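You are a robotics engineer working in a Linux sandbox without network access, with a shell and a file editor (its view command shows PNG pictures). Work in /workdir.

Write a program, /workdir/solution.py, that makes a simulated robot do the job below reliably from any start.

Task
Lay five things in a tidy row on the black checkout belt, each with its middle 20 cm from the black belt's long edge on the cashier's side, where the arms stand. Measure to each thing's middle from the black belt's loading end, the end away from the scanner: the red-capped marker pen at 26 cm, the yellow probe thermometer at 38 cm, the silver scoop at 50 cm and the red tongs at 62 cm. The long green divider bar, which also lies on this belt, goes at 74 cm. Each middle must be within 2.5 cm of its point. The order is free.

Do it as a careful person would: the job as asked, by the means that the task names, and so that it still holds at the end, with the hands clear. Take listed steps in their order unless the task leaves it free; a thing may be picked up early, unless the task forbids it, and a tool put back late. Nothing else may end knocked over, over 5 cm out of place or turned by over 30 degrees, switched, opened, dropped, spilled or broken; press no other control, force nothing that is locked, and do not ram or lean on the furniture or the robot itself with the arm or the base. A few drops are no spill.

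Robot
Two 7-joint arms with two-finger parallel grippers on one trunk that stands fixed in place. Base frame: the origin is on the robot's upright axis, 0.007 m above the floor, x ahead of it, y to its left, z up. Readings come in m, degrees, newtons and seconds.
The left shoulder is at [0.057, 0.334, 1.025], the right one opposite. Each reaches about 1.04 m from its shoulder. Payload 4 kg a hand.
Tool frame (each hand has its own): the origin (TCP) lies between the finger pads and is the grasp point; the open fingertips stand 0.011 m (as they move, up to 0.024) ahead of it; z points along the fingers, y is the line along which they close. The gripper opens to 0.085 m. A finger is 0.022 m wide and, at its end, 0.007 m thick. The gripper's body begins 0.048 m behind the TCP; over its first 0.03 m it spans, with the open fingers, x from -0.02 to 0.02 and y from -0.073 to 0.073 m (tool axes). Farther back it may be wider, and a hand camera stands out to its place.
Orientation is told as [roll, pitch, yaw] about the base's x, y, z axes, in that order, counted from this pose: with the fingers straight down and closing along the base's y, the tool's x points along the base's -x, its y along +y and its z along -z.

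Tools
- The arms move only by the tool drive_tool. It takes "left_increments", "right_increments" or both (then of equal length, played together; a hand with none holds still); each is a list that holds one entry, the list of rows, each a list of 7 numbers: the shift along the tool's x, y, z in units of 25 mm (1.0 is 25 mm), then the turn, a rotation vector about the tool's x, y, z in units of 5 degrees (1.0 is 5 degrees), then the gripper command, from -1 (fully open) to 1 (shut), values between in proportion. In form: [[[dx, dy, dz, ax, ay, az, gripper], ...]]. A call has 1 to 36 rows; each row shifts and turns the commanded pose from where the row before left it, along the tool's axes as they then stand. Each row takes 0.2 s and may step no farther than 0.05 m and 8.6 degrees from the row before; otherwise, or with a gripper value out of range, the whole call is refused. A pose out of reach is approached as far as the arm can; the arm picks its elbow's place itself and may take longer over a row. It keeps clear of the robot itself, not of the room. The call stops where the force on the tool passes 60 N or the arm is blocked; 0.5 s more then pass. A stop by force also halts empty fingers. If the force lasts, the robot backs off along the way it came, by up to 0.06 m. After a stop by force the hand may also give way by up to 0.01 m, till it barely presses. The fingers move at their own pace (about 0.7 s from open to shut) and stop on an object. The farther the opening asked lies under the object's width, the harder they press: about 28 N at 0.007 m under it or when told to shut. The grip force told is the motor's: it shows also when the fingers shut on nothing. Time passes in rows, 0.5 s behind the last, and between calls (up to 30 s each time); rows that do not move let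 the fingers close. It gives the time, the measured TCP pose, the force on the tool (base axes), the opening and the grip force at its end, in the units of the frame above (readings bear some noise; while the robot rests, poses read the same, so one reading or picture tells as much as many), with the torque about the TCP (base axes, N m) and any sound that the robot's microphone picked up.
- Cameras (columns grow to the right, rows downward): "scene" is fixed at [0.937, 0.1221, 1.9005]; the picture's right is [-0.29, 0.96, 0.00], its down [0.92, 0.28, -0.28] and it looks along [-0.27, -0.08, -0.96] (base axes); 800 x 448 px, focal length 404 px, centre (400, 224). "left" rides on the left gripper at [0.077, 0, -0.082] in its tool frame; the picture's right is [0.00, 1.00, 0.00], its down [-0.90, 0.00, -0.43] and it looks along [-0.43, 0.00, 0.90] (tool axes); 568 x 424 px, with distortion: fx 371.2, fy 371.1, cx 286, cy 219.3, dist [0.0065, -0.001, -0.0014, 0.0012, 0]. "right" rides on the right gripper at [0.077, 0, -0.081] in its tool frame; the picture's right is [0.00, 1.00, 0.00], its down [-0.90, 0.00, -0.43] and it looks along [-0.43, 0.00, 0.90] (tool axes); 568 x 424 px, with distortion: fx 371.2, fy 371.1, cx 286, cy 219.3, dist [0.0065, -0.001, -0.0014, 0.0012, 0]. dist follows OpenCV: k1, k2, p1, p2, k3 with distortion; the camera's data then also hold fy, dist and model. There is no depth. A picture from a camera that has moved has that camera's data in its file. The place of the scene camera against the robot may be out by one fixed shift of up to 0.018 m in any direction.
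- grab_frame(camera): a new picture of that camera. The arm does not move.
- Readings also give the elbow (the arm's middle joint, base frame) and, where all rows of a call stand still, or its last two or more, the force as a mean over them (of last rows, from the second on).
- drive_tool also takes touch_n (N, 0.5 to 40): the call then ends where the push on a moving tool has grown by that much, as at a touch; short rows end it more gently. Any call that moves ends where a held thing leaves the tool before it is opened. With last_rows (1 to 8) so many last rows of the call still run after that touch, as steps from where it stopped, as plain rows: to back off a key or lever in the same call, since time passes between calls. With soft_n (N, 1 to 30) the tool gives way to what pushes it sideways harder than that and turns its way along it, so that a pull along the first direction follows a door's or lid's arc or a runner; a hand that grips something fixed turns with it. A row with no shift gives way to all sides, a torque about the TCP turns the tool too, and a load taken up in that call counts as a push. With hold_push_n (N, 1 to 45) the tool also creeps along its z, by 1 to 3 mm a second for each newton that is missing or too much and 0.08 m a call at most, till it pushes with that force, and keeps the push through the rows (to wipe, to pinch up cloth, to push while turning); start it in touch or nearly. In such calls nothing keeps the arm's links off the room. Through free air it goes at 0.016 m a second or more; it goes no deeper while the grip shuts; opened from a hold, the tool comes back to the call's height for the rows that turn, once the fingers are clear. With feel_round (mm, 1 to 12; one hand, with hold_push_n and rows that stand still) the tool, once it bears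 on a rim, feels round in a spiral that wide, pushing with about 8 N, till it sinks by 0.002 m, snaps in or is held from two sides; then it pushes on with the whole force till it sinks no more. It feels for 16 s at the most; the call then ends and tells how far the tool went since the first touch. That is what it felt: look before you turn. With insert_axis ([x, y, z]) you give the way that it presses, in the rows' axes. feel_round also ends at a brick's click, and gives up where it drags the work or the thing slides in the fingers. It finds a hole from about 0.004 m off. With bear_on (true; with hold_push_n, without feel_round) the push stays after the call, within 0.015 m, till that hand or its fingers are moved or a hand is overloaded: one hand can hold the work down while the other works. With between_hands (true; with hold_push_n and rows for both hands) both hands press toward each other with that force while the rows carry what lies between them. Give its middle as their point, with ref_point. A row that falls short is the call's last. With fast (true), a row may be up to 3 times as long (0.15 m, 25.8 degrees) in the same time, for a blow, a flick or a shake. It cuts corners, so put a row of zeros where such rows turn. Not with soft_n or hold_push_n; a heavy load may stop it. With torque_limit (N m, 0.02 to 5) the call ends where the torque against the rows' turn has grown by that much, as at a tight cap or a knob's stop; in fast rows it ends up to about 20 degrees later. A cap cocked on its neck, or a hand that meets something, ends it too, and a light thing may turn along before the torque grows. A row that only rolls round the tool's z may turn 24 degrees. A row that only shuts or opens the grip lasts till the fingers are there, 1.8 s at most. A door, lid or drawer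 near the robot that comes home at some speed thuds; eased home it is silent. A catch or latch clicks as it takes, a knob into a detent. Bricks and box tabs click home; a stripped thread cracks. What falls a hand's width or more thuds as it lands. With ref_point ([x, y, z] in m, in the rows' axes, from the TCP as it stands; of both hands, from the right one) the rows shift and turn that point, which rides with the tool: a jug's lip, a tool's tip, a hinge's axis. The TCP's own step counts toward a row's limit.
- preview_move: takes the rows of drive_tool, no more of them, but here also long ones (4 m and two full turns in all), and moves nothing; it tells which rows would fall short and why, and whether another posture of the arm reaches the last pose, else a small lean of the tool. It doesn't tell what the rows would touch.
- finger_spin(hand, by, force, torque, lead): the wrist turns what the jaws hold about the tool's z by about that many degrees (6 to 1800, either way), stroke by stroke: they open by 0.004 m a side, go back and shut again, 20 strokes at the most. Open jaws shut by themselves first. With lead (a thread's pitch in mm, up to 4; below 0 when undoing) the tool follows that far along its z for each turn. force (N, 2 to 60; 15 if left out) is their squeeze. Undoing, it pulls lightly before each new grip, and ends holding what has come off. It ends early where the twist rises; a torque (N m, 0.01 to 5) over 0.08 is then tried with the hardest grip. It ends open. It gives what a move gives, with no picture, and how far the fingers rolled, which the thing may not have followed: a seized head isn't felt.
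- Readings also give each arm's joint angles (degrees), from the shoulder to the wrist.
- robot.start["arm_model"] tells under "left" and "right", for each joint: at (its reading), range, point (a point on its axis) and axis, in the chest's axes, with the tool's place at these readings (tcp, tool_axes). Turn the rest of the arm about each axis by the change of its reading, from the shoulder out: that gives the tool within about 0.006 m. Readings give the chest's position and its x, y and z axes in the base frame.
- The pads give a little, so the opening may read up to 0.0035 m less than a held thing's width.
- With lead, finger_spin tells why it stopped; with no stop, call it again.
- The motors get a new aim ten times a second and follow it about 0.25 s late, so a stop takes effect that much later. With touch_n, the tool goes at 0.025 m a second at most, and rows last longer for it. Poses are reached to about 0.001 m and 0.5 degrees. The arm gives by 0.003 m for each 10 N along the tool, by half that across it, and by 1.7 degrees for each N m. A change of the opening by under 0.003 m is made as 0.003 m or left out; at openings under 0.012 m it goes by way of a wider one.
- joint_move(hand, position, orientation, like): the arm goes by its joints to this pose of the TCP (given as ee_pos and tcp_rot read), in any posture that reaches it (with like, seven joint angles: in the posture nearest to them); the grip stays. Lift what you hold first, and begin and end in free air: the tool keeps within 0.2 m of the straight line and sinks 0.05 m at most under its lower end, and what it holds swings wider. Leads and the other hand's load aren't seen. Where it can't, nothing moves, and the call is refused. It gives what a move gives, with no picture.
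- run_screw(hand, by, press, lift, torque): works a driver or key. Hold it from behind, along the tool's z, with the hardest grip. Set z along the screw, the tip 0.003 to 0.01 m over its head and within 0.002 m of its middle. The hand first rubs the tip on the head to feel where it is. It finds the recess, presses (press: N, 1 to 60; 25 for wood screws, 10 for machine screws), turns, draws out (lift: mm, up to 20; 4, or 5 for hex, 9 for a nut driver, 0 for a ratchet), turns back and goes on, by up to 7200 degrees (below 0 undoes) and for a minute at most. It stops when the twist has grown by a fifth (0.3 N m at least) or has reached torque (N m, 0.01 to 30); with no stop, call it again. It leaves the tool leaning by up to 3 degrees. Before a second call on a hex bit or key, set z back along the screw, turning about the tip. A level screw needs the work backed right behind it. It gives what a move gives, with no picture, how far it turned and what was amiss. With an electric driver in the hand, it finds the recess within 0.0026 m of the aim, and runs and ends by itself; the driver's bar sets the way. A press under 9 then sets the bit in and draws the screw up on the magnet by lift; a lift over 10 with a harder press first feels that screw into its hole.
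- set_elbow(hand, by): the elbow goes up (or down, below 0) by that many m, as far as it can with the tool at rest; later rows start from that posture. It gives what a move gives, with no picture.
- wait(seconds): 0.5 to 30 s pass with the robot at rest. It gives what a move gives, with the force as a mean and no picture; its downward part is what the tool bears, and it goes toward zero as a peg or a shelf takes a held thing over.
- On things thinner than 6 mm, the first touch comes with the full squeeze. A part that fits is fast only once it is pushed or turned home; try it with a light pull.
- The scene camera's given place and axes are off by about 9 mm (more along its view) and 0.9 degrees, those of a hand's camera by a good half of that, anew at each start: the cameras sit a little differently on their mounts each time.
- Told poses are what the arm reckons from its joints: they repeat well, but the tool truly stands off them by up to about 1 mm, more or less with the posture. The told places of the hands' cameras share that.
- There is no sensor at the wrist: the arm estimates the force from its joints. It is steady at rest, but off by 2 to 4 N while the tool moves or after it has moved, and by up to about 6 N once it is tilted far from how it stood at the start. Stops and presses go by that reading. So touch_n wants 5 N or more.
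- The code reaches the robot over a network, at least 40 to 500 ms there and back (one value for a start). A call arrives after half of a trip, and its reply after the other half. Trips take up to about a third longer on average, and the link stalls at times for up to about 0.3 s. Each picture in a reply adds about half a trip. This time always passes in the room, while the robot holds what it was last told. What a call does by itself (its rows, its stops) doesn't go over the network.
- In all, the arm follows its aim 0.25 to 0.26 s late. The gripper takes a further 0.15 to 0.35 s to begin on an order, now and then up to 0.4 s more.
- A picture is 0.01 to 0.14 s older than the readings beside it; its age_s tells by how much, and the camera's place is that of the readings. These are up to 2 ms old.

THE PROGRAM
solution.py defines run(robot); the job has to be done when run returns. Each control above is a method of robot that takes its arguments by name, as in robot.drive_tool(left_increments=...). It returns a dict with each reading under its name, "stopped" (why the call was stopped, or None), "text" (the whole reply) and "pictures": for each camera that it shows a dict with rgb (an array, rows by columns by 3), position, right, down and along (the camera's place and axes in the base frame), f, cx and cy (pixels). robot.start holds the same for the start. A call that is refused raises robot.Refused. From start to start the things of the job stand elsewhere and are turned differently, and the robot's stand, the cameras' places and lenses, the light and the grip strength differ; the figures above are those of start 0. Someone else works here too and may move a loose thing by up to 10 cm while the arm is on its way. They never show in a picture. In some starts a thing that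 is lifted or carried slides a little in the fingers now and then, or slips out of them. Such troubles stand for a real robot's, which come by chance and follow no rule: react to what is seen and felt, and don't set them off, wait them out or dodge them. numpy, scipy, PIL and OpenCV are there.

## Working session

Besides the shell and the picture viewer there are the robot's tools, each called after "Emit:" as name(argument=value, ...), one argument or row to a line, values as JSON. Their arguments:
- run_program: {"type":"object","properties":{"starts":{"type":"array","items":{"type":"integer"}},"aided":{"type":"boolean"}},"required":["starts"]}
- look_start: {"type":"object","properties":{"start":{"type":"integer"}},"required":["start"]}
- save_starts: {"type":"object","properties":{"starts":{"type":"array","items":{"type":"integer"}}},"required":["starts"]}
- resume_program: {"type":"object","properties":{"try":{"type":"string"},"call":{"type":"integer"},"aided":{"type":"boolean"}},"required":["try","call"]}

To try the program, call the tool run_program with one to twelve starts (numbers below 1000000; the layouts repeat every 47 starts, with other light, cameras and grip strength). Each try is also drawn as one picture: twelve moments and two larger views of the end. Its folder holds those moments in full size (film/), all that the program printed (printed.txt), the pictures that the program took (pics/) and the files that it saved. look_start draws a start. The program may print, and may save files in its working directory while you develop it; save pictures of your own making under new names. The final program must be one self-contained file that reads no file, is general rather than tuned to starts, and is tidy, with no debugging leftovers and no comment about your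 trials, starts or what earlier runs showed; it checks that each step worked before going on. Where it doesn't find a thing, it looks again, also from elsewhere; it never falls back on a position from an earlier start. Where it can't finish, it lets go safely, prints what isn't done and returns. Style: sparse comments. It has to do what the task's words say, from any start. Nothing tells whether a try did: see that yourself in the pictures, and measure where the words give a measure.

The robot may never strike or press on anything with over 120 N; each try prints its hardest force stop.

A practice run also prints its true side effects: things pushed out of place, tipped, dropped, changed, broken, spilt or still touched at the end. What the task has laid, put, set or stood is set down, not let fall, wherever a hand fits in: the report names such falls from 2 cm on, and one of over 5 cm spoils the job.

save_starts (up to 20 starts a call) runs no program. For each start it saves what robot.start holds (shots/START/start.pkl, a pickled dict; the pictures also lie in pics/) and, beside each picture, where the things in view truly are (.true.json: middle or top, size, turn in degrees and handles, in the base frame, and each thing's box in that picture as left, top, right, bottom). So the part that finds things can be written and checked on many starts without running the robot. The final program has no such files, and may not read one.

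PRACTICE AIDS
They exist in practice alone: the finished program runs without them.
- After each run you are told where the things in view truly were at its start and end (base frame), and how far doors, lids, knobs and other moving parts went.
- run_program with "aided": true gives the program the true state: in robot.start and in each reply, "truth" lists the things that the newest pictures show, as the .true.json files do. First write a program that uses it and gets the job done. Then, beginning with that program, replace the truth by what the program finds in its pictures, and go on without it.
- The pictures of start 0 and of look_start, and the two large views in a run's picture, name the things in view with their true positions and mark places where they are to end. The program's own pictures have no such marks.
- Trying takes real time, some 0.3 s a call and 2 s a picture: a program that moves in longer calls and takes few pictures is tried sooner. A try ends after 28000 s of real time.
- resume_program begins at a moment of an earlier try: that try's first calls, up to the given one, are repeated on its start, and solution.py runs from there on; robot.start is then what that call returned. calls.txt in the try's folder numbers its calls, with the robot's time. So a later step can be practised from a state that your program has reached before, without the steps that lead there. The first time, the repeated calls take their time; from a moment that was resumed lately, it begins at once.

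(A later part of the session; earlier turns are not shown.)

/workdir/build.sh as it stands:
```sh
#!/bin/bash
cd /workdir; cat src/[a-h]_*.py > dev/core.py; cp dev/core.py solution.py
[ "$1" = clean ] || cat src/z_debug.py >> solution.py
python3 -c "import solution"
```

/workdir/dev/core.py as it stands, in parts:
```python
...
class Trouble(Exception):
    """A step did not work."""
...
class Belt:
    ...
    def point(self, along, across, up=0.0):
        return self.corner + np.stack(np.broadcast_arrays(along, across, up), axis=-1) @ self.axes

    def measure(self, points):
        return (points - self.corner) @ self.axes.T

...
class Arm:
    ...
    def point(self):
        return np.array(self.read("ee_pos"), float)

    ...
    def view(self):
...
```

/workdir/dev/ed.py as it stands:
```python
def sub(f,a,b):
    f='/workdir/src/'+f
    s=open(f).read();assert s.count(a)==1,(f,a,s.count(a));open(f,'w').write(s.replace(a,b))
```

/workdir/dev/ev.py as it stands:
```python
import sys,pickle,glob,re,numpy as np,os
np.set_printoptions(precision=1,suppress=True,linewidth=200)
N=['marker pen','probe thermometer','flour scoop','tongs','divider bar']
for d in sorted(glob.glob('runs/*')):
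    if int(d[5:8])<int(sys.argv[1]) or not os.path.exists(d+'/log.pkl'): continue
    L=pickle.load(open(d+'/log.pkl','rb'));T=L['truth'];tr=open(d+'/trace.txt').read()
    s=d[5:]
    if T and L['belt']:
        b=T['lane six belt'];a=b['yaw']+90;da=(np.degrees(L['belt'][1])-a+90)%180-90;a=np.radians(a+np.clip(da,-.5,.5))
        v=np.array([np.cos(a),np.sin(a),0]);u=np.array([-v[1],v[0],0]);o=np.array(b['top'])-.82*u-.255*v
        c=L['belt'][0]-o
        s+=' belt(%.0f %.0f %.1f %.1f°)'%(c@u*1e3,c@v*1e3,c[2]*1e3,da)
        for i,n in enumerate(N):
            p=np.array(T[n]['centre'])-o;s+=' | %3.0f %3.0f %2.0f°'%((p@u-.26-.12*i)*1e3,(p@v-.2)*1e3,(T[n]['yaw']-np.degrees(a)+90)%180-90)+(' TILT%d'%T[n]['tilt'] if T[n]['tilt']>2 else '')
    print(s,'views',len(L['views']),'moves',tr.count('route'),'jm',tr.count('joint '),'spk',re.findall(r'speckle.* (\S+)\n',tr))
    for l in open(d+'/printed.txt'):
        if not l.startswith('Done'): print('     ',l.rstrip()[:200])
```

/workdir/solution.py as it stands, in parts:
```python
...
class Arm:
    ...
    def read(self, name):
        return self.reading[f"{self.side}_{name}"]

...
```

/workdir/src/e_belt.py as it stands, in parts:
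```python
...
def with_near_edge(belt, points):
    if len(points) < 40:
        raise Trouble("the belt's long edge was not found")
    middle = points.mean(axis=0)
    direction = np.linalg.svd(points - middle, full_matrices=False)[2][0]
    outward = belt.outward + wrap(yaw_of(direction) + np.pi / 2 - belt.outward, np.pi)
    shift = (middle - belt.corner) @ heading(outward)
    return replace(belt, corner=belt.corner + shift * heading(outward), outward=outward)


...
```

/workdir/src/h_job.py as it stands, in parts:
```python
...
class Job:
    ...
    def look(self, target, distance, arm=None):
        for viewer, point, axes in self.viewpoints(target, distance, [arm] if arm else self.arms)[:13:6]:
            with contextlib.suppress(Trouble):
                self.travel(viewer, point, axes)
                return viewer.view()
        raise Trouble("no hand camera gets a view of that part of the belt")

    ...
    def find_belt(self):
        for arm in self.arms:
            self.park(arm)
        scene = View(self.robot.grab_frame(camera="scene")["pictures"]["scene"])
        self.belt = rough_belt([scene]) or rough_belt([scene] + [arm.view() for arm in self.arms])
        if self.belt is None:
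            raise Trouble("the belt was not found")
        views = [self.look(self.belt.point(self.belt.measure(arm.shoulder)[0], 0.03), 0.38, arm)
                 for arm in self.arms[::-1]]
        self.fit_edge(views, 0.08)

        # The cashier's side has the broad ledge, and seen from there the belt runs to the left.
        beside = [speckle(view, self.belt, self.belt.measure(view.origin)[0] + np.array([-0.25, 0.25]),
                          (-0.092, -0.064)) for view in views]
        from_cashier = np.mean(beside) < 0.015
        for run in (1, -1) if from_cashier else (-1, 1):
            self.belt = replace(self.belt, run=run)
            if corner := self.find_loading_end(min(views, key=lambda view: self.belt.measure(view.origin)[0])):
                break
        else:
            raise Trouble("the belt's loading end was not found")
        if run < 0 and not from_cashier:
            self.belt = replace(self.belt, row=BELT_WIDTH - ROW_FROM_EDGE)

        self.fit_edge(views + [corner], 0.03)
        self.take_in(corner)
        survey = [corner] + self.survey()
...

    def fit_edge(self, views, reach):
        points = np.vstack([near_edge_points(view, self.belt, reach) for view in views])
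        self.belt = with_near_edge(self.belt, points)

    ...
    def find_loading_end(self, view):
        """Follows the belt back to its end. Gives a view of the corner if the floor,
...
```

View /workdir/dev/o.png

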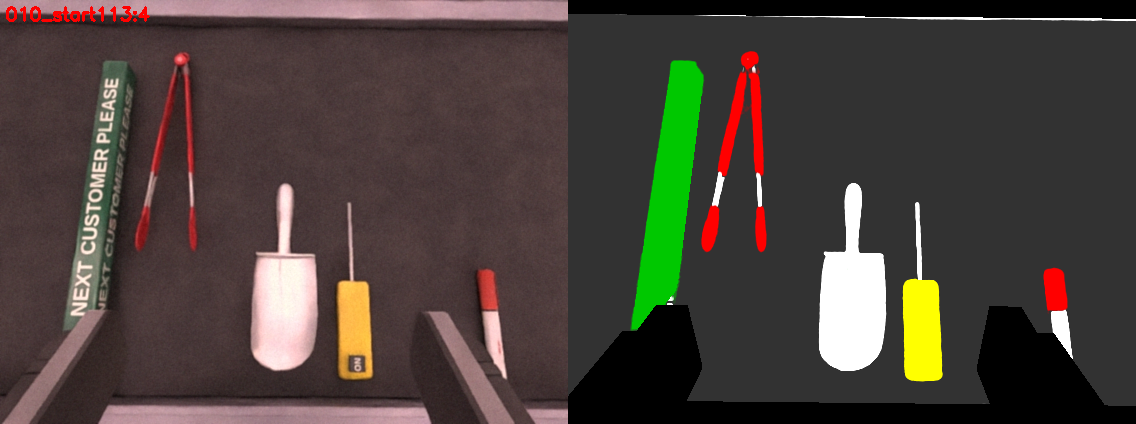

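Emit:
run_program(
  starts=[228,239,207,222,208,223,226,232,200,201,202,203],
)

```text
start 228: the program ran to its end; ended at 237 s after 123 calls; force stops 0; side effects: none; picture: runs/014_start228/film.png
truly, at the start (base frame, m): marker pen middle [0.706, -0.072, 0.903], turned 7.0 degrees; lane six belt top [0.758, 0.331, 0.894], turned -83.0 degrees; probe thermometer middle [0.642, 0.045, 0.904], turned 7.0 degrees; flour scoop middle [0.648, 0.153, 0.915], turned 7.0 degrees; tongs middle [0.657, 0.248, 0.909], turned -173.0 degrees; divider bar middle [0.685, 0.689, 0.911], turned 7.0 degrees; thermometer key middle [0.556, 0.034, 0.918], slid to -0.0 (shut 0.0, open 0.004)
truly, at the end (base frame, m): marker pen middle [0.77, -0.233, 0.903], turned 7.0 degrees; lane six belt top [0.758, 0.331, 0.894], turned -83.0 degrees; probe thermometer middle [0.756, -0.113, 0.904], turned 7.0 degrees; flour scoop middle [0.742, 0.006, 0.915], turned 7.0 degrees; tongs middle [0.725, 0.119, 0.909], turned -175.0 degrees; divider bar middle [0.714, 0.244, 0.911], turned 7.0 degrees
truly, parts that move: thermometer key slides from 0 (shut) to 4 (open) mm: -0 at the start, -0 to -0 on the way, -0 at the end
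Trying again: the scoop slipped from the fingers.
Done: marker pen 3 mm from its point.
Done: probe thermometer 2 mm from its point.
Done: scoop 1 mm from its point.
Done: tongs 4 mm from its point.
Done: divider bar 1 mm from its point.

start 239: the program ran to its end; ended at 248 s after 128 calls; force stops 0; side effects: none; picture: runs/014_start239/film.png
truly, at the start (base frame, m): marker pen middle [0.784, 0.029, 0.884], turned 7.0 degrees; lane six belt top [0.798, 0.361, 0.875], turned -83.0 degrees; probe thermometer middle [0.841, 0.083, 0.885], turned 7.0 degrees; flour scoop middle [0.833, 0.178, 0.896], turned 7.0 degrees; tongs middle [0.758, 0.322, 0.89], turned -173.0 degrees; divider bar middle [0.842, 0.5, 0.892], turned 7.0 degrees
truly, at the end (base frame, m): marker pen middle [0.807, -0.205, 0.884], turned 7.0 degrees; lane six belt top [0.798, 0.361, 0.875], turned -83.0 degrees; probe thermometer middle [0.794, -0.084, 0.885], turned 7.0 degrees; flour scoop middle [0.781, 0.033, 0.896], turned 7.0 degrees; tongs middle [0.765, 0.147, 0.89], turned -173.0 degrees; divider bar middle [0.753, 0.273, 0.892], turned 7.0 degrees
truly, parts that move: thermometer key slides from 0 (shut) to 4 (open) mm: -0 at the start, -0 to -0 on the way, -0 at the end
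Trying again: the marker pen slipped from the fingers.
Trying again: the scoop slipped from the fingers.
Done: marker pen 2 mm from its point.
Done: probe thermometer 1 mm from its point.
Done: scoop 4 mm from its point.
Done: tongs 3 mm from its point.
Done: divider bar 1 mm from its point.

start 207: the program ran to its end; ended at 222 s after 102 calls; force stops 0; side effects: none; picture: runs/014_start207/film.png
truly, at the start (base frame, m): marker pen middle [0.631, -0.177, 0.9], turned -5.0 degrees; lane six belt top [0.842, 0.223, 0.891], turned -95.0 degrees; probe thermometer middle [0.693, -0.017, 0.901], turned -5.0 degrees; flour scoop middle [0.713, 0.063, 0.911], turned -5.0 degrees; tongs middle [0.884, 0.179, 0.906], turned 175.0 degrees; divider bar middle [0.834, 0.284, 0.908], turned -5.0 degrees; thermometer key middle [0.606, -0.009, 0.914], slid to -0.0 (shut 0.0, open 0.004)
truly, at the end (base frame, m): marker pen middle [0.737, -0.333, 0.9], turned -5.0 degrees; lane six belt top [0.842, 0.223, 0.891], turned -95.0 degrees; probe thermometer middle [0.748, -0.212, 0.901], turned -5.0 degrees; flour scoop middle [0.758, -0.094, 0.911], turned -4.0 degrees; tongs middle [0.765, 0.019, 0.906], turned 174.0 degrees; divider bar middle [0.778, 0.146, 0.908], turned -5.0 degrees; thermometer key middle [0.661, -0.205, 0.915], slid to -0.0 (shut 0.0, open 0.004)
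truly, parts that move: thermometer key slides from 0 (shut) to 4 (open) mm: -0 at the start, -0 to -0 on the way, -0 at the end
Done: marker pen 3 mm from its point.
Done: probe thermometer 1 mm from its point.
Done: scoop 2 mm from its point.
Done: tongs 3 mm from its point.
Done: divider bar 1 mm from its point.

start 222: the program ran to its end; ended at 244 s after 119 calls; force stops 0; side effects: none; picture: runs/014_start222/film.png
truly, at the start (base frame, m): marker pen middle [0.685, 0.053, 0.89], turned 179.0 degrees; lane six belt top [0.817, -0.191, 0.881], turned 89.0 degrees; probe thermometer middle [0.807, 0.002, 0.891], turned 179.0 degrees; flour scoop middle [0.77, -0.072, 0.901], turned 179.0 degrees; tongs middle [0.779, -0.196, 0.896], turned -1.0 degrees; divider bar middle [0.78, -0.418, 0.898], turned 179.0 degrees
truly, at the end (base frame, m): marker pen middle [0.887, 0.371, 0.89], turned 179.0 degrees; lane six belt top [0.817, -0.191, 0.881], turned 89.0 degrees; probe thermometer middle [0.885, 0.252, 0.891], turned 179.0 degrees; flour scoop middle [0.881, 0.13, 0.901], turned 179.0 degrees; tongs middle [0.88, 0.018, 0.896], turned -4.0 degrees; divider bar middle [0.877, -0.11, 0.898], turned 178.0 degrees; gum pack middle [0.708, 0.475, 0.923], turned 89.0 degrees
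truly, parts that move: thermometer key slides from 0 (shut) to 4 (open) mm: -0 at the start, -0 to -0 on the way, -0 at the end
Trying again: the tongs slipped from the fingers.
Done: marker pen 7 mm from its point.
Done: probe thermometer 7 mm from its point.
Done: scoop 6 mm from its point.
Done: tongs 6 mm from its point.
Done: divider bar 2 mm from its point.

start 208: the program ran to its end; ended at 247 s after 114 calls; force stops 0; side effects: none; picture: runs/014_start208/film.png
truly, at the start (base frame, m): marker pen middle [0.797, 0.149, 0.898], turned 1.0 degrees; lane six belt top [0.804, 0.338, 0.889], turned -89.0 degrees; probe thermometer middle [0.802, 0.282, 0.899], turned 1.0 degrees; flour scoop middle [0.702, 0.374, 0.909], turned 1.0 degrees; tongs middle [0.802, 0.474, 0.904], turned -179.0 degrees; divider bar middle [0.823, 0.613, 0.906], turned 1.0 degrees; thermometer key middle [0.715, 0.281, 0.913], slid to -0.0 (shut 0.0, open 0.004)
truly, at the end (base frame, m): marker pen middle [0.76, -0.223, 0.898], turned 1.0 degrees; lane six belt top [0.804, 0.338, 0.889], turned -89.0 degrees; probe thermometer middle [0.756, -0.101, 0.899], turned 1.0 degrees; flour scoop middle [0.757, 0.014, 0.91], turned 1.0 degrees; tongs middle [0.75, 0.13, 0.904], turned -180.0 degrees; divider bar middle [0.751, 0.259, 0.906], turned 1.0 degrees
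truly, parts that move: thermometer key slides from 0 (shut) to 4 (open) mm: -0 at the start, -0 to -0 on the way, -0 at the end
Trying again: the scoop slipped from the fingers.
Done: marker pen 3 mm from its point.
Done: probe thermometer 2 mm from its point.
Done: scoop 2 mm from its point.
Done: tongs 4 mm from its point.
Done: divider bar 3 mm from its point.

start 223: the program ran to its end; ended at 264 s after 127 calls; force stops 0; side effects: none; picture: runs/014_start223/film.png
truly, at the start (base frame, m): marker pen middle [0.443, 0.429, 0.885], turned 43.0 degrees; lane six belt top [0.417, 0.718, 0.876], turned -47.0 degrees; probe thermometer middle [0.459, 0.542, 0.886], turned 43.0 degrees; flour scoop middle [0.342, 0.646, 0.897], turned 43.0 degrees; tongs middle [0.367, 0.832, 0.891], turned -137.0 degrees; divider bar middle [0.192, 0.912, 0.893], turned 43.0 degrees; thermometer key middle [0.394, 0.484, 0.9], slid to -0.0 (shut 0.0, open 0.004)
truly, at the end (base frame, m): marker pen middle [0.755, 0.268, 0.885], turned 43.0 degrees; lane six belt top [0.417, 0.718, 0.876], turned -47.0 degrees; probe thermometer middle [0.674, 0.357, 0.886], turned 43.0 degrees; flour scoop middle [0.593, 0.445, 0.897], turned 43.0 degrees; tongs middle [0.515, 0.527, 0.891], turned -138.0 degrees; divider bar middle [0.431, 0.623, 0.893], turned 42.0 degrees; thermometer key middle [0.61, 0.298, 0.9], slid to -0.0 (shut 0.0, open 0.004)
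truly, parts that move: thermometer key slides from 0 (shut) to 4 (open) mm: -0 at the start, -0 to -0 on the way, -0 at the end
Trying again: the divider bar slipped from the fingers.
Trying again: the divider bar slipped from the fingers.
Done: marker pen 1 mm from its point.
Done: probe thermometer 0 mm from its point.
Done: scoop 1 mm from its point.
Done: tongs 3 mm from its point.
Done: divider bar 0 mm from its point.

start 226: the program ran to its end; ended at 220 s after 109 calls; force stops 0; side effects: none; picture: runs/014_start226/film.png
truly, at the start (base frame, m): marker pen middle [0.543, 0.577, 0.892], turned 42.0 degrees; lane six belt top [0.378, 0.774, 0.883], turned -48.0 degrees; probe thermometer middle [0.428, 0.64, 0.892], turned 42.0 degrees; flour scoop middle [0.358, 0.697, 0.903], turned 42.0 degrees; tongs middle [0.256, 0.842, 0.897], turned -138.0 degrees; divider bar middle [0.099, 1.053, 0.899], turned 42.0 degrees; thermometer key middle [0.364, 0.581, 0.906], slid to -0.0 (shut 0.0, open 0.004)
truly, at the end (base frame, m): marker pen middle [0.716, 0.323, 0.892], turned 43.0 degrees; lane six belt top [0.378, 0.774, 0.883], turned -48.0 degrees; probe thermometer middle [0.633, 0.413, 0.892], turned 43.0 degrees; flour scoop middle [0.553, 0.5, 0.903], turned 42.0 degrees; tongs middle [0.474, 0.582, 0.898], turned -138.0 degrees; divider bar middle [0.39, 0.678, 0.899], turned 42.0 degrees; thermometer key middle [0.569, 0.354, 0.906], slid to -0.0 (shut 0.0, open 0.004)
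truly, parts that move: thermometer key slides from 0 (shut) to 4 (open) mm: -0 at the start, -0 to -0 on the way, -0 at the end
Done: marker pen 1 mm from its point.
Done: probe thermometer 2 mm from its point.
Done: scoop 1 mm from its point.
Done: tongs 3 mm from its point.
Done: divider bar 1 mm from its point.

start 232: the program ran to its end; ended at 254 s after 111 calls; force stops 0; side effects: none; picture: runs/014_start232/film.png
truly, at the start (base frame, m): marker pen middle [0.587, 0.639, 0.898], turned 49.0 degrees; lane six belt top [0.324, 0.814, 0.888], turned -41.0 degrees; probe thermometer middle [0.585, 0.735, 0.898], turned 49.0 degrees; flour scoop middle [0.361, 0.623, 0.909], turned 49.0 degrees; tongs middle [0.284, 0.714, 0.903], turned -131.0 degrees; divider bar middle [0.086, 1.018, 0.905], turned 49.0 degrees; thermometer key middle [0.528, 0.669, 0.912], slid to -0.0 (shut 0.0, open 0.004)
truly, at the end (base frame, m): marker pen middle [0.715, 0.409, 0.898], turned 49.0 degrees; lane six belt top [0.324, 0.814, 0.888], turned -41.0 degrees; probe thermometer middle [0.622, 0.489, 0.898], turned 50.0 degrees; flour scoop middle [0.532, 0.565, 0.909], turned 50.0 degrees; tongs middle [0.442, 0.637, 0.904], turned -131.0 degrees; divider bar middle [0.348, 0.722, 0.905], turned 50.0 degrees; thermometer key middle [0.566, 0.422, 0.912], slid to -0.0 (shut 0.0, open 0.004)
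truly, parts that move: thermometer key slides from 0 (shut) to 4 (open) mm: -0 at the start, -0 to -0 on the way, -0 at the end
Done: marker pen 2 mm from its point.
Done: probe thermometer 2 mm from its point.
Done: scoop 1 mm from its point.
Done: tongs 3 mm from its point.
Done: divider bar 3 mm from its point.

start 200: the program ran to its end; ended at 201 s after 100 calls; force stops 0; side effects: none; picture: runs/014_start200/film.png
truly, at the start (base frame, m): marker pen middle [0.699, -0.219, 0.896], turned -2.0 degrees; lane six belt top [0.815, 0.161, 0.887], turned -92.0 degrees; probe thermometer middle [0.834, -0.049, 0.897], turned -2.0 degrees; flour scoop middle [0.754, 0.043, 0.908], turned -2.0 degrees; tongs middle [0.877, 0.132, 0.902], turned 178.0 degrees; divider bar middle [0.759, 0.301, 0.904], turned -2.0 degrees
truly, at the end (base frame, m): marker pen middle [0.738, -0.401, 0.896], turned -2.0 degrees; lane six belt top [0.815, 0.161, 0.887], turned -92.0 degrees; probe thermometer middle [0.744, -0.279, 0.897], turned -2.0 degrees; flour scoop middle [0.749, -0.159, 0.908], turned -2.0 degrees; tongs middle [0.748, -0.046, 0.902], turned 177.0 degrees; divider bar middle [0.754, 0.081, 0.904], turned -3.0 degrees; thermometer key middle [0.657, -0.276, 0.911], slid to -0.0 (shut 0.0, open 0.004)
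truly, parts that move: thermometer key slides from 0 (shut) to 4 (open) mm: -0 at the start, -0 to -0 on the way, -0 at the end
Done: marker pen 3 mm from its point.
Done: probe thermometer 3 mm from its point.
Done: scoop 3 mm from its point.
Done: tongs 7 mm from its point.
Done: divider bar 3 mm from its point.

start 201: the program ran to its end; ended at 248 s after 107 calls; force stops 0; side effects: none; picture: runs/014_start201/film.png
truly, at the start (base frame, m): marker pen middle [0.817, -0.103, 0.901], turned 5.0 degrees; lane six belt top [0.838, 0.099, 0.892], turned -85.0 degrees; probe thermometer middle [0.904, -0.049, 0.902], turned 5.0 degrees; flour scoop middle [0.806, 0.042, 0.912], turned 5.0 degrees; tongs middle [0.713, 0.235, 0.907], turned -175.0 degrees; divider bar middle [0.829, 0.492, 0.909], turned 5.0 degrees
truly, at the end (base frame, m): marker pen middle [0.831, -0.464, 0.901], turned 5.0 degrees; lane six belt top [0.838, 0.099, 0.892], turned -85.0 degrees; probe thermometer middle [0.821, -0.343, 0.902], turned 5.0 degrees; flour scoop middle [0.813, -0.224, 0.912], turned 6.0 degrees; tongs middle [0.797, -0.111, 0.907], turned -176.0 degrees; divider bar middle [0.789, 0.015, 0.909], turned 5.0 degrees; thermometer key middle [0.734, -0.35, 0.916], slid to -0.0 (shut 0.0, open 0.004)
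truly, parts that move: thermometer key slides from 0 (shut) to 4 (open) mm: -0 at the start, -0 to -0 on the way, -0 at the end
Done: marker pen 3 mm from its point.
Done: probe thermometer 3 mm from its point.
Done: scoop 5 mm from its point.
Done: tongs 6 mm from its point.
Done: divider bar 3 mm from its point.

start 202: the program ran to its end; ended at 207 s after 104 calls; force stops 0; side effects: none; picture: runs/014_start202/film.png
truly, at the start (base frame, m): marker pen middle [0.771, 0.022, 0.901], turned 1.0 degrees; lane six belt top [0.797, 0.251, 0.892], turned -89.0 degrees; probe thermometer middle [0.759, 0.103, 0.902], turned 1.0 degrees; flour scoop middle [0.66, 0.212, 0.912], turned 1.0 degrees; tongs middle [0.847, 0.306, 0.907], turned -179.0 degrees; divider bar middle [0.83, 0.462, 0.909], turned 1.0 degrees; thermometer key middle [0.672, 0.101, 0.916], slid to -0.0 (shut 0.0, open 0.004)
truly, at the end (base frame, m): marker pen middle [0.755, -0.31, 0.901], turned 1.0 degrees; lane six belt top [0.797, 0.251, 0.892], turned -89.0 degrees; probe thermometer middle [0.753, -0.189, 0.902], turned 2.0 degrees; flour scoop middle [0.749, -0.069, 0.912], turned 1.0 degrees; tongs middle [0.745, 0.043, 0.907], turned -179.0 degrees; divider bar middle [0.745, 0.17, 0.909], turned 1.0 degrees; thermometer key middle [0.666, -0.192, 0.916], slid to -0.0 (shut 0.0, open 0.004)
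truly, parts that move: thermometer key slides from 0 (shut) to 4 (open) mm: -0 at the start, -0 to -0 on the way, -0 at the end
Done: marker pen 2 mm from its point.
Done: probe thermometer 2 mm from its point.
Done: scoop 2 mm from its point.
Done: tongs 1 mm from its point.
Done: divider bar 3 mm from its point.

start 203: the program ran to its end; ended at 221 s after 104 calls; force stops 0; side effects: none; picture: runs/014_start203/film.png
truly, at the start (base frame, m): marker pen middle [0.719, 0.004, 0.887], turned 3.0 degrees; lane six belt top [0.781, 0.343, 0.878], turned -87.0 degrees; probe thermometer middle [0.644, 0.103, 0.888], turned 3.0 degrees; flour scoop middle [0.64, 0.299, 0.898], turned 3.0 degrees; tongs middle [0.691, 0.419, 0.893], turned -177.0 degrees; divider bar middle [0.706, 0.741, 0.895], turned 3.0 degrees; thermometer key middle [0.558, 0.099, 0.901], slid to -0.0 (shut 0.0, open 0.004)
truly, at the end (base frame, m): marker pen middle [0.753, -0.218, 0.887], turned 3.0 degrees; lane six belt top [0.781, 0.343, 0.878], turned -87.0 degrees; probe thermometer middle [0.747, -0.097, 0.888], turned 3.0 degrees; flour scoop middle [0.74, 0.023, 0.898], turned 3.0 degrees; tongs middle [0.733, 0.136, 0.893], turned -177.0 degrees; divider bar middle [0.728, 0.263, 0.895], turned 3.0 degrees
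truly, parts that move: thermometer key slides from 0 (shut) to 4 (open) mm: -0 at the start, -0 to -0 on the way, -0 at the end
Done: marker pen 4 mm from its point.
Done: probe thermometer 3 mm from its point.
Done: scoop 4 mm from its point.
Done: tongs 6 mm from its point.
Done: divider bar 2 mm from its point.
```

```bash
cd /workdir && ls runs/014_start228 && cat runs/014_start228/printed.txt && cat > dev/chk.py <<'E'
import sys,numpy as np
for line in sys.stdin:
    w=line.split()
    if not w: continue
    s,x=w[0],np.array(w[1:],float)
    a=np.radians(x[2]+90);v=np.array([np.cos(a),np.sin(a)]);u=np.array([-v[1],v[0]]);o=x[:2]-.82*u-.255*v
    p=x[3:].reshape(5,2)-o
    e=np.column_stack([p@u-.26-.12*np.arange(5),p@v-.2])*1e3
    print(s,' | '.join('%3.0f %3.0f'%tuple(r) for r in e),' worst %.0f mm'%np.hypot(*e.T).max())
E
python3 dev/chk.py <<'E'
228 .758 .331 -83 .77 -.233 .756 -.113 .742 .006 .725 .119 .714 .244
239 .798 .361 -83 .807 -.205 .794 -.084 .781 .033 .765 .147 .753 .273
207 .842 .223 -95 .737 -.333 .748 -.212 .758 -.094 .765 .019 .778 .146
222 .817 -.191 89 .887 .371 .885 .252 .881 .13 .88 .018 .877 -.11
208 .804 .338 -89 .76 -.223 .756 -.101 .757 .014 .75 .13 .751 .259
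223 .417 .718 -47 .755 .268 .674 .357 .593 .445 .515 .527 .431 .623
226 .378 .774 -48 .716 .323 .633 .413 .553 .5 .474 .582 .39 .678
232 .324 .814 -41 .715 .409 .622 .489 .532 .565 .442 .637 .348 .722
200 .815 .161 -92 .738 -.401 .744 -.279 .749 -.159 .748 -.046 .754 .081
201 .838 .099 -85 .831 -.464 .821 -.343 .813 -.224 .797 -.111 .789 .015
202 .797 .251 -89 .755 -.31 .753 -.189 .749 -.069 .745 .043 .745 .17
203 .781 .343 -87 .753 -.218 .747 -.097 .74 .023 .733 .136 .728 .263
E
```

```text
calls.txt
film
film.png
log.pkl
pics
printed.txt
solution.py
trace.txt
Trying again: the scoop slipped from the fingers.
Done: marker pen 3 mm from its point.
Done: probe thermometer 2 mm from its point.
Done: scoop 1 mm from its point.
Done: tongs 4 mm from its point.
Done: divider bar 1 mm from its point.
228  -1  -2 |  -0  -1 |  -1  -0 |  -6  -4 |  -1   1  worst 7 mm
239  -3  -5 |  -1  -3 |  -3  -2 |  -8  -4 |  -2  -0  worst 9 mm
207  -3  -1 |  -2  -1 |  -3  -1 | -10  -4 |  -2  -2  worst 11 mm
222  -3  -5 |  -4  -5 |  -2  -3 | -10  -4 |  -2  -4  worst 11 mm
208  -0   1 |   2  -1 |  -3   2 |  -7  -3 |   2   1  worst 7 mm
223   0  -5 |   1  -3 |   0  -2 |  -7  -4 |   1   0  worst 7 mm
226  -1   4 |   1   3 |  -1   2 |  -7  -2 |   1  -0  worst 7 mm
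232  -1   6 |   2   5 |  -0   4 |  -5  -1 |   2   1  worst 6 mm
200  -4  -2 |  -2  -1 |  -2   0 |  -9  -5 |  -2  -3  worst 10 mm
201  -0  -1 |   1  -0 |   0   2 |  -6  -4 |   1  -1  worst 7 mm
202  -0   3 |   1   3 |   1   1 |  -7  -1 |  -0   2  worst 7 mm
203   1  -2 |   2  -2 |   3  -3 |  -4  -4 |   3  -2  worst 6 mm
```

View /workdir/runs/014_start222/film.png

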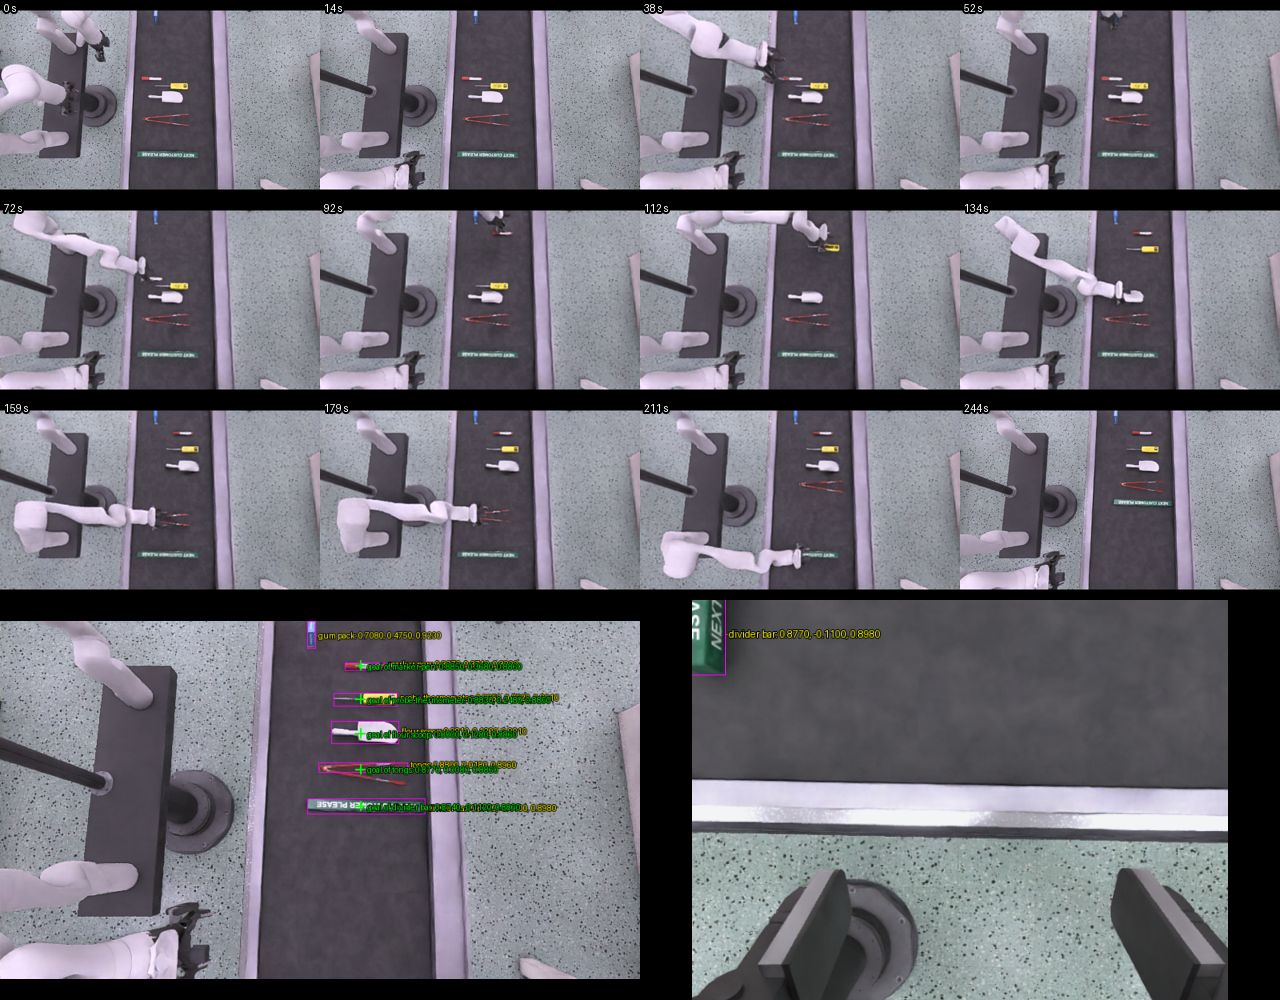

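```bash
cd /workdir && ./build.sh clean && wc -l solution.py && (python3 -m pyflakes solution.py 2>&1 | head); awk 'length>110{print FILENAME":"FNR": "length}' solution.py; grep -n "open(\|pickle\|truth\|start [0-9]\|debug\|trial\|#" solution.py; python3 - <<'E'
import ast,re
s=open('/workdir/solution.py').read();t=ast.parse(s)
names=set()
for n in ast.walk(t):
    if isinstance(n,(ast.FunctionDef,ast.ClassDef)): names.add(n.name)
    if isinstance(n,ast.Name) and isinstance(n.ctx,ast.Store): names.add(n.id)
    if isinstance(n,ast.Attribute) and isinstance(n.ctx,ast.Store): names.add(n.attr)
    if isinstance(n,ast.alias): names.add(n.asname or n.name)
    if isinstance(n,ast.arg): names.add(n.arg)
print('used once:',[n for n in names if len(re.findall(r'\b'+re.escape(n)+r'\b',s))<2])
E
tail -c 400 solution.py | cat -A | tail -8; for d in runs/014*; do echo $d $(grep -c route $d/trace.txt) $(grep -c REFUSED $d/trace.txt) $(grep -c "joint " $d/trace.txt) $(grep -ci "thud" $d/trace.txt); done
```

```text
1173 solution.py
python3.13: No module named pyflakes
solution.py:818: 111
29:COUNTER_HEIGHT = 0.885  # only to aim the first looks
37:# ---------------------------------------------------------------- geometry
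92:# ---------------------------------------------------------------- the things
177:    run: int = 1  # 1 where the belt runs to the robot's left, -1 to its right
199:# ---------------------------------------------------------------- pictures
330:# ---------------------------------------------------------------- finding the things
413:# ---------------------------------------------------------------- finding the belt
516:# ---------------------------------------------------------------- an arm
637:# ---------------------------------------------------------------- choosing a grip
732:# ---------------------------------------------------------------- the job
750:    # ---- getting about
799:    # ---- the belt
812:        # The cashier's side has the broad ledge, and seen from there the belt runs to the left.
887:    # ---- keeping track of the things
943:    # ---- planning
1035:    # ---- handling
1059:            # From so near, the thing's ends may be hidden: only the sideways place counts.
used once: []
    try:$
        job.find_belt()$
        job.lay_row()$
    except (Trouble, robot.Refused) as trouble:$
        print(f"Stopped: {trouble}.")$
    finally:$
        job.withdraw()$
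    job.report()$
runs/014_start200 5 0 2 0
runs/014_start201 5 0 2 0
runs/014_start202 5 0 2 0
runs/014_start203 5 0 2 0
runs/014_start207 5 0 2 0
runs/014_start208 6 0 2 0
runs/014_start222 6 0 2 0
runs/014_start223 7 0 2 0
runs/014_start226 5 0 2 0
runs/014_start228 6 0 2 0
runs/014_start232 5 0 2 0
runs/014_start239 7 0 2 0
```

```bash
cd /workdir && python3 - <<'E'
import sys;sys.path.insert(0,'dev')
from ed import sub
sub('h_job.py','''        views = [self.look(self.belt.point(self.belt.measure(arm.shoulder)[0], 0.03), 0.38, arm)
                 for arm in self.arms[::-1]]
        self.fit_edge(views, 0.08)

''','''        views = self.find_near_edge()

''')
sub('h_job.py','''            if corner := self.find_loading_end(min(views, key=lambda view: self.belt.measure(view.origin)[0])):
''','''            upstream = min(views, key=lambda view: self.belt.measure(view.origin)[0])
            if corner := self.find_loading_end(upstream):
''')
sub('h_job.py','''    def fit_edge(self, views, reach):
''','''    def find_near_edge(self):
        """Gives the two views, one by each hand, in which the long edge was found."""
        for distance, reach in ((0.38, 0.08), (0.48, 0.14)):
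            with contextlib.suppress(Trouble):
                views = [self.look(self.belt.point(self.belt.measure(arm.shoulder)[0], 0.03), distance, arm)
                         for arm in self.arms[::-1]]
                self.fit_edge(views, reach)
                return views
        raise Trouble("the belt's long edge was not found")

    def fit_edge(self, views, reach):
''')
sub('e_belt.py','''raise Trouble("the belt's long edge was not found")''','''raise Trouble("too little of the belt's long edge is in the pictures")''')
E
./build.sh clean; python3 - <<'E'
import glob,re,os
A=[];B=[]
for d in sorted(glob.glob('/workdir/runs/*')):
    if not os.path.exists(d+'/trace.txt') or int(os.path.basename(d)[:3])<9: continue
    s=[float(x) for x in re.findall(r'speckle.* (\S+)\n',open(d+'/trace.txt').read())]
    A.append((round((s[0]+s[1])/2,4),os.path.basename(d)));B.append((s[2:],os.path.basename(d)))
print(sorted(A)[-9:]);print(sorted(B)[:6])
E
```

```text
[(0.0001, '010_start101'), (0.0001, '014_start203'), (0.0003, '013_start187'), (0.0003, '014_start208'), (0.0025, '012_start143'), (0.0578, '009_start34'), (0.0603, '011_start34'), (0.0693, '014_start222'), (0.0771, '013_start175')]
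[([0.0564], '009_start44'), ([0.0631], '009_start6'), ([0.0689], '014_start207'), ([0.0699], '010_start102'), ([0.0711], '014_start232'), ([0.0749], '012_start163')]
```

```bash
cd /workdir && ./build.sh && sed -i 's/in ((0.38, 0.08), (0.48, 0.14)):/in ((0.48, 0.14),):/' solution.py && grep -n "0.48, 0.14" solution.py
```

```text
835:        for distance, reach in ((0.48, 0.14),):
```

Emit:
run_program(
  starts=[34,35,113],
  aided=true,
)

```text
start 34: the program ran to its end; ended at 218 s after 106 calls; force stops 0; side effects: none; picture: runs/015_start34/film.png
truly, at the start (base frame, m): marker pen middle [0.685, 0.052, 0.89], turned 179.0 degrees; lane six belt top [0.817, -0.191, 0.881], turned 89.0 degrees; probe thermometer middle [0.807, 0.001, 0.891], turned 179.0 degrees; flour scoop middle [0.77, -0.072, 0.902], turned 179.0 degrees; tongs middle [0.779, -0.196, 0.896], turned -1.0 degrees; divider bar middle [0.78, -0.418, 0.898], turned 179.0 degrees
truly, at the end (base frame, m): marker pen middle [0.886, 0.367, 0.89], turned 179.0 degrees; lane six belt top [0.817, -0.191, 0.881], turned 89.0 degrees; probe thermometer middle [0.884, 0.248, 0.891], turned 178.0 degrees; flour scoop middle [0.879, 0.128, 0.902], turned 179.0 degrees; tongs middle [0.88, 0.013, 0.896], turned -5.0 degrees; divider bar middle [0.876, -0.112, 0.898], turned 179.0 degrees; gum pack middle [0.708, 0.475, 0.924], turned 89.0 degrees
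truly, parts that move: thermometer key slides from 0 (shut) to 4 (open) mm: -0 at the start, -0 to -0 on the way, -0 at the end
Done: marker pen 5 mm from its point.
Done: probe thermometer 2 mm from its point.
Done: scoop 3 mm from its point.
Done: tongs 6 mm from its point.
Done: divider bar 1 mm from its point.

start 35: the program ran to its end; ended at 222 s after 99 calls; force stops 0; side effects: none; picture: runs/015_start35/film.png
truly, at the start (base frame, m): marker pen middle [0.443, 0.429, 0.895], turned 43.0 degrees; lane six belt top [0.417, 0.718, 0.886], turned -47.0 degrees; probe thermometer middle [0.459, 0.542, 0.895], turned 43.0 degrees; flour scoop middle [0.342, 0.646, 0.906], turned 43.0 degrees; tongs middle [0.367, 0.832, 0.9], turned -137.0 degrees; divider bar middle [0.192, 0.912, 0.902], turned 43.0 degrees; thermometer key middle [0.394, 0.484, 0.909], slid to -0.0 (shut 0.0, open 0.004)
truly, at the end (base frame, m): marker pen middle [0.758, 0.27, 0.895], turned 43.0 degrees; lane six belt top [0.417, 0.718, 0.886], turned -47.0 degrees; probe thermometer middle [0.676, 0.358, 0.895], turned 43.0 degrees; flour scoop middle [0.595, 0.446, 0.906], turned 43.0 degrees; tongs middle [0.516, 0.527, 0.901], turned -137.0 degrees; divider bar middle [0.43, 0.621, 0.902], turned 43.0 degrees; thermometer key middle [0.612, 0.299, 0.909], slid to -0.0 (shut 0.0, open 0.004)
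truly, parts that move: thermometer key slides from 0 (shut) to 4 (open) mm: -0 at the start, -0 to -0 on the way, -0 at the end
Done: marker pen 1 mm from its point.
Done: probe thermometer 0 mm from its point.
Done: scoop 1 mm from its point.
Done: tongs 3 mm from its point.
Done: divider bar 0 mm from its point.

start 113: the program ran to its end; ended at 234 s after 101 calls; force stops 0; side effects: none; picture: runs/015_start113/film.png
truly, at the start (base frame, m): marker pen middle [0.631, -0.177, 0.901], turned -5.0 degrees; lane six belt top [0.842, 0.223, 0.892], turned -95.0 degrees; probe thermometer middle [0.693, -0.017, 0.902], turned -5.0 degrees; flour scoop middle [0.713, 0.062, 0.913], turned -5.0 degrees; tongs middle [0.884, 0.179, 0.907], turned 175.0 degrees; divider bar middle [0.834, 0.284, 0.909], turned -5.0 degrees; thermometer key middle [0.606, -0.009, 0.916], slid to -0.0 (shut 0.0, open 0.004)
truly, at the end (base frame, m): marker pen middle [0.737, -0.331, 0.901], turned -5.0 degrees; lane six belt top [0.842, 0.223, 0.892], turned -95.0 degrees; probe thermometer middle [0.747, -0.209, 0.902], turned -5.0 degrees; flour scoop middle [0.758, -0.09, 0.913], turned -4.0 degrees; tongs middle [0.764, 0.023, 0.907], turned 174.0 degrees; divider bar middle [0.782, 0.148, 0.909], turned -5.0 degrees; thermometer key middle [0.661, -0.201, 0.916], slid to -0.0 (shut 0.0, open 0.004)
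truly, parts that move: thermometer key slides from 0 (shut) to 4 (open) mm: -0 at the start, -0 to -0 on the way, -0 at the end
Done: marker pen 1 mm from its point.
Done: probe thermometer 0 mm from its point.
Done: scoop 0 mm from its point.
Done: tongs 4 mm from its point.
Done: divider bar 3 mm from its point.
```

```bash
cd /workdir && python3 dev/ev.py 15; ./build.sh clean; grep -n "0.48, 0.14" solution.py; grep -c development solution.py; md5sum solution.py
```

```text
015_start113 belt(1 -2 0.1 -0.1°) |  -1  -1  0° |   1  -1  0° |   1  -1  1° |  -6  -5 -1° |  -0   2  0° views 22 moves 5 jm 2 spk ['0.0000', '0.0000', '0.1013']
015_start34 belt(-0 506 -0.5 -0.3°) |   1  -2  0° |  -0  -2 -1° |  -0   0  0° |  -5  -3 -4° |  -0  -2  0° views 24 moves 5 jm 2 spk ['0.0597', '0.0202', '0.0971']
015_start35 belt(1 0 -1.1 -0.2°) |  -0   0  0° |  -0   0  0° |  -0   1  0° |  -7  -2  0° |   0  -1  0° views 23 moves 5 jm 2 spk ['0.0000', '0.0000', '0.0966']
835:        for distance, reach in ((0.38, 0.08), (0.48, 0.14)):
0
f7cea0b8575c286a2b1518213fb5dad2  solution.py
```

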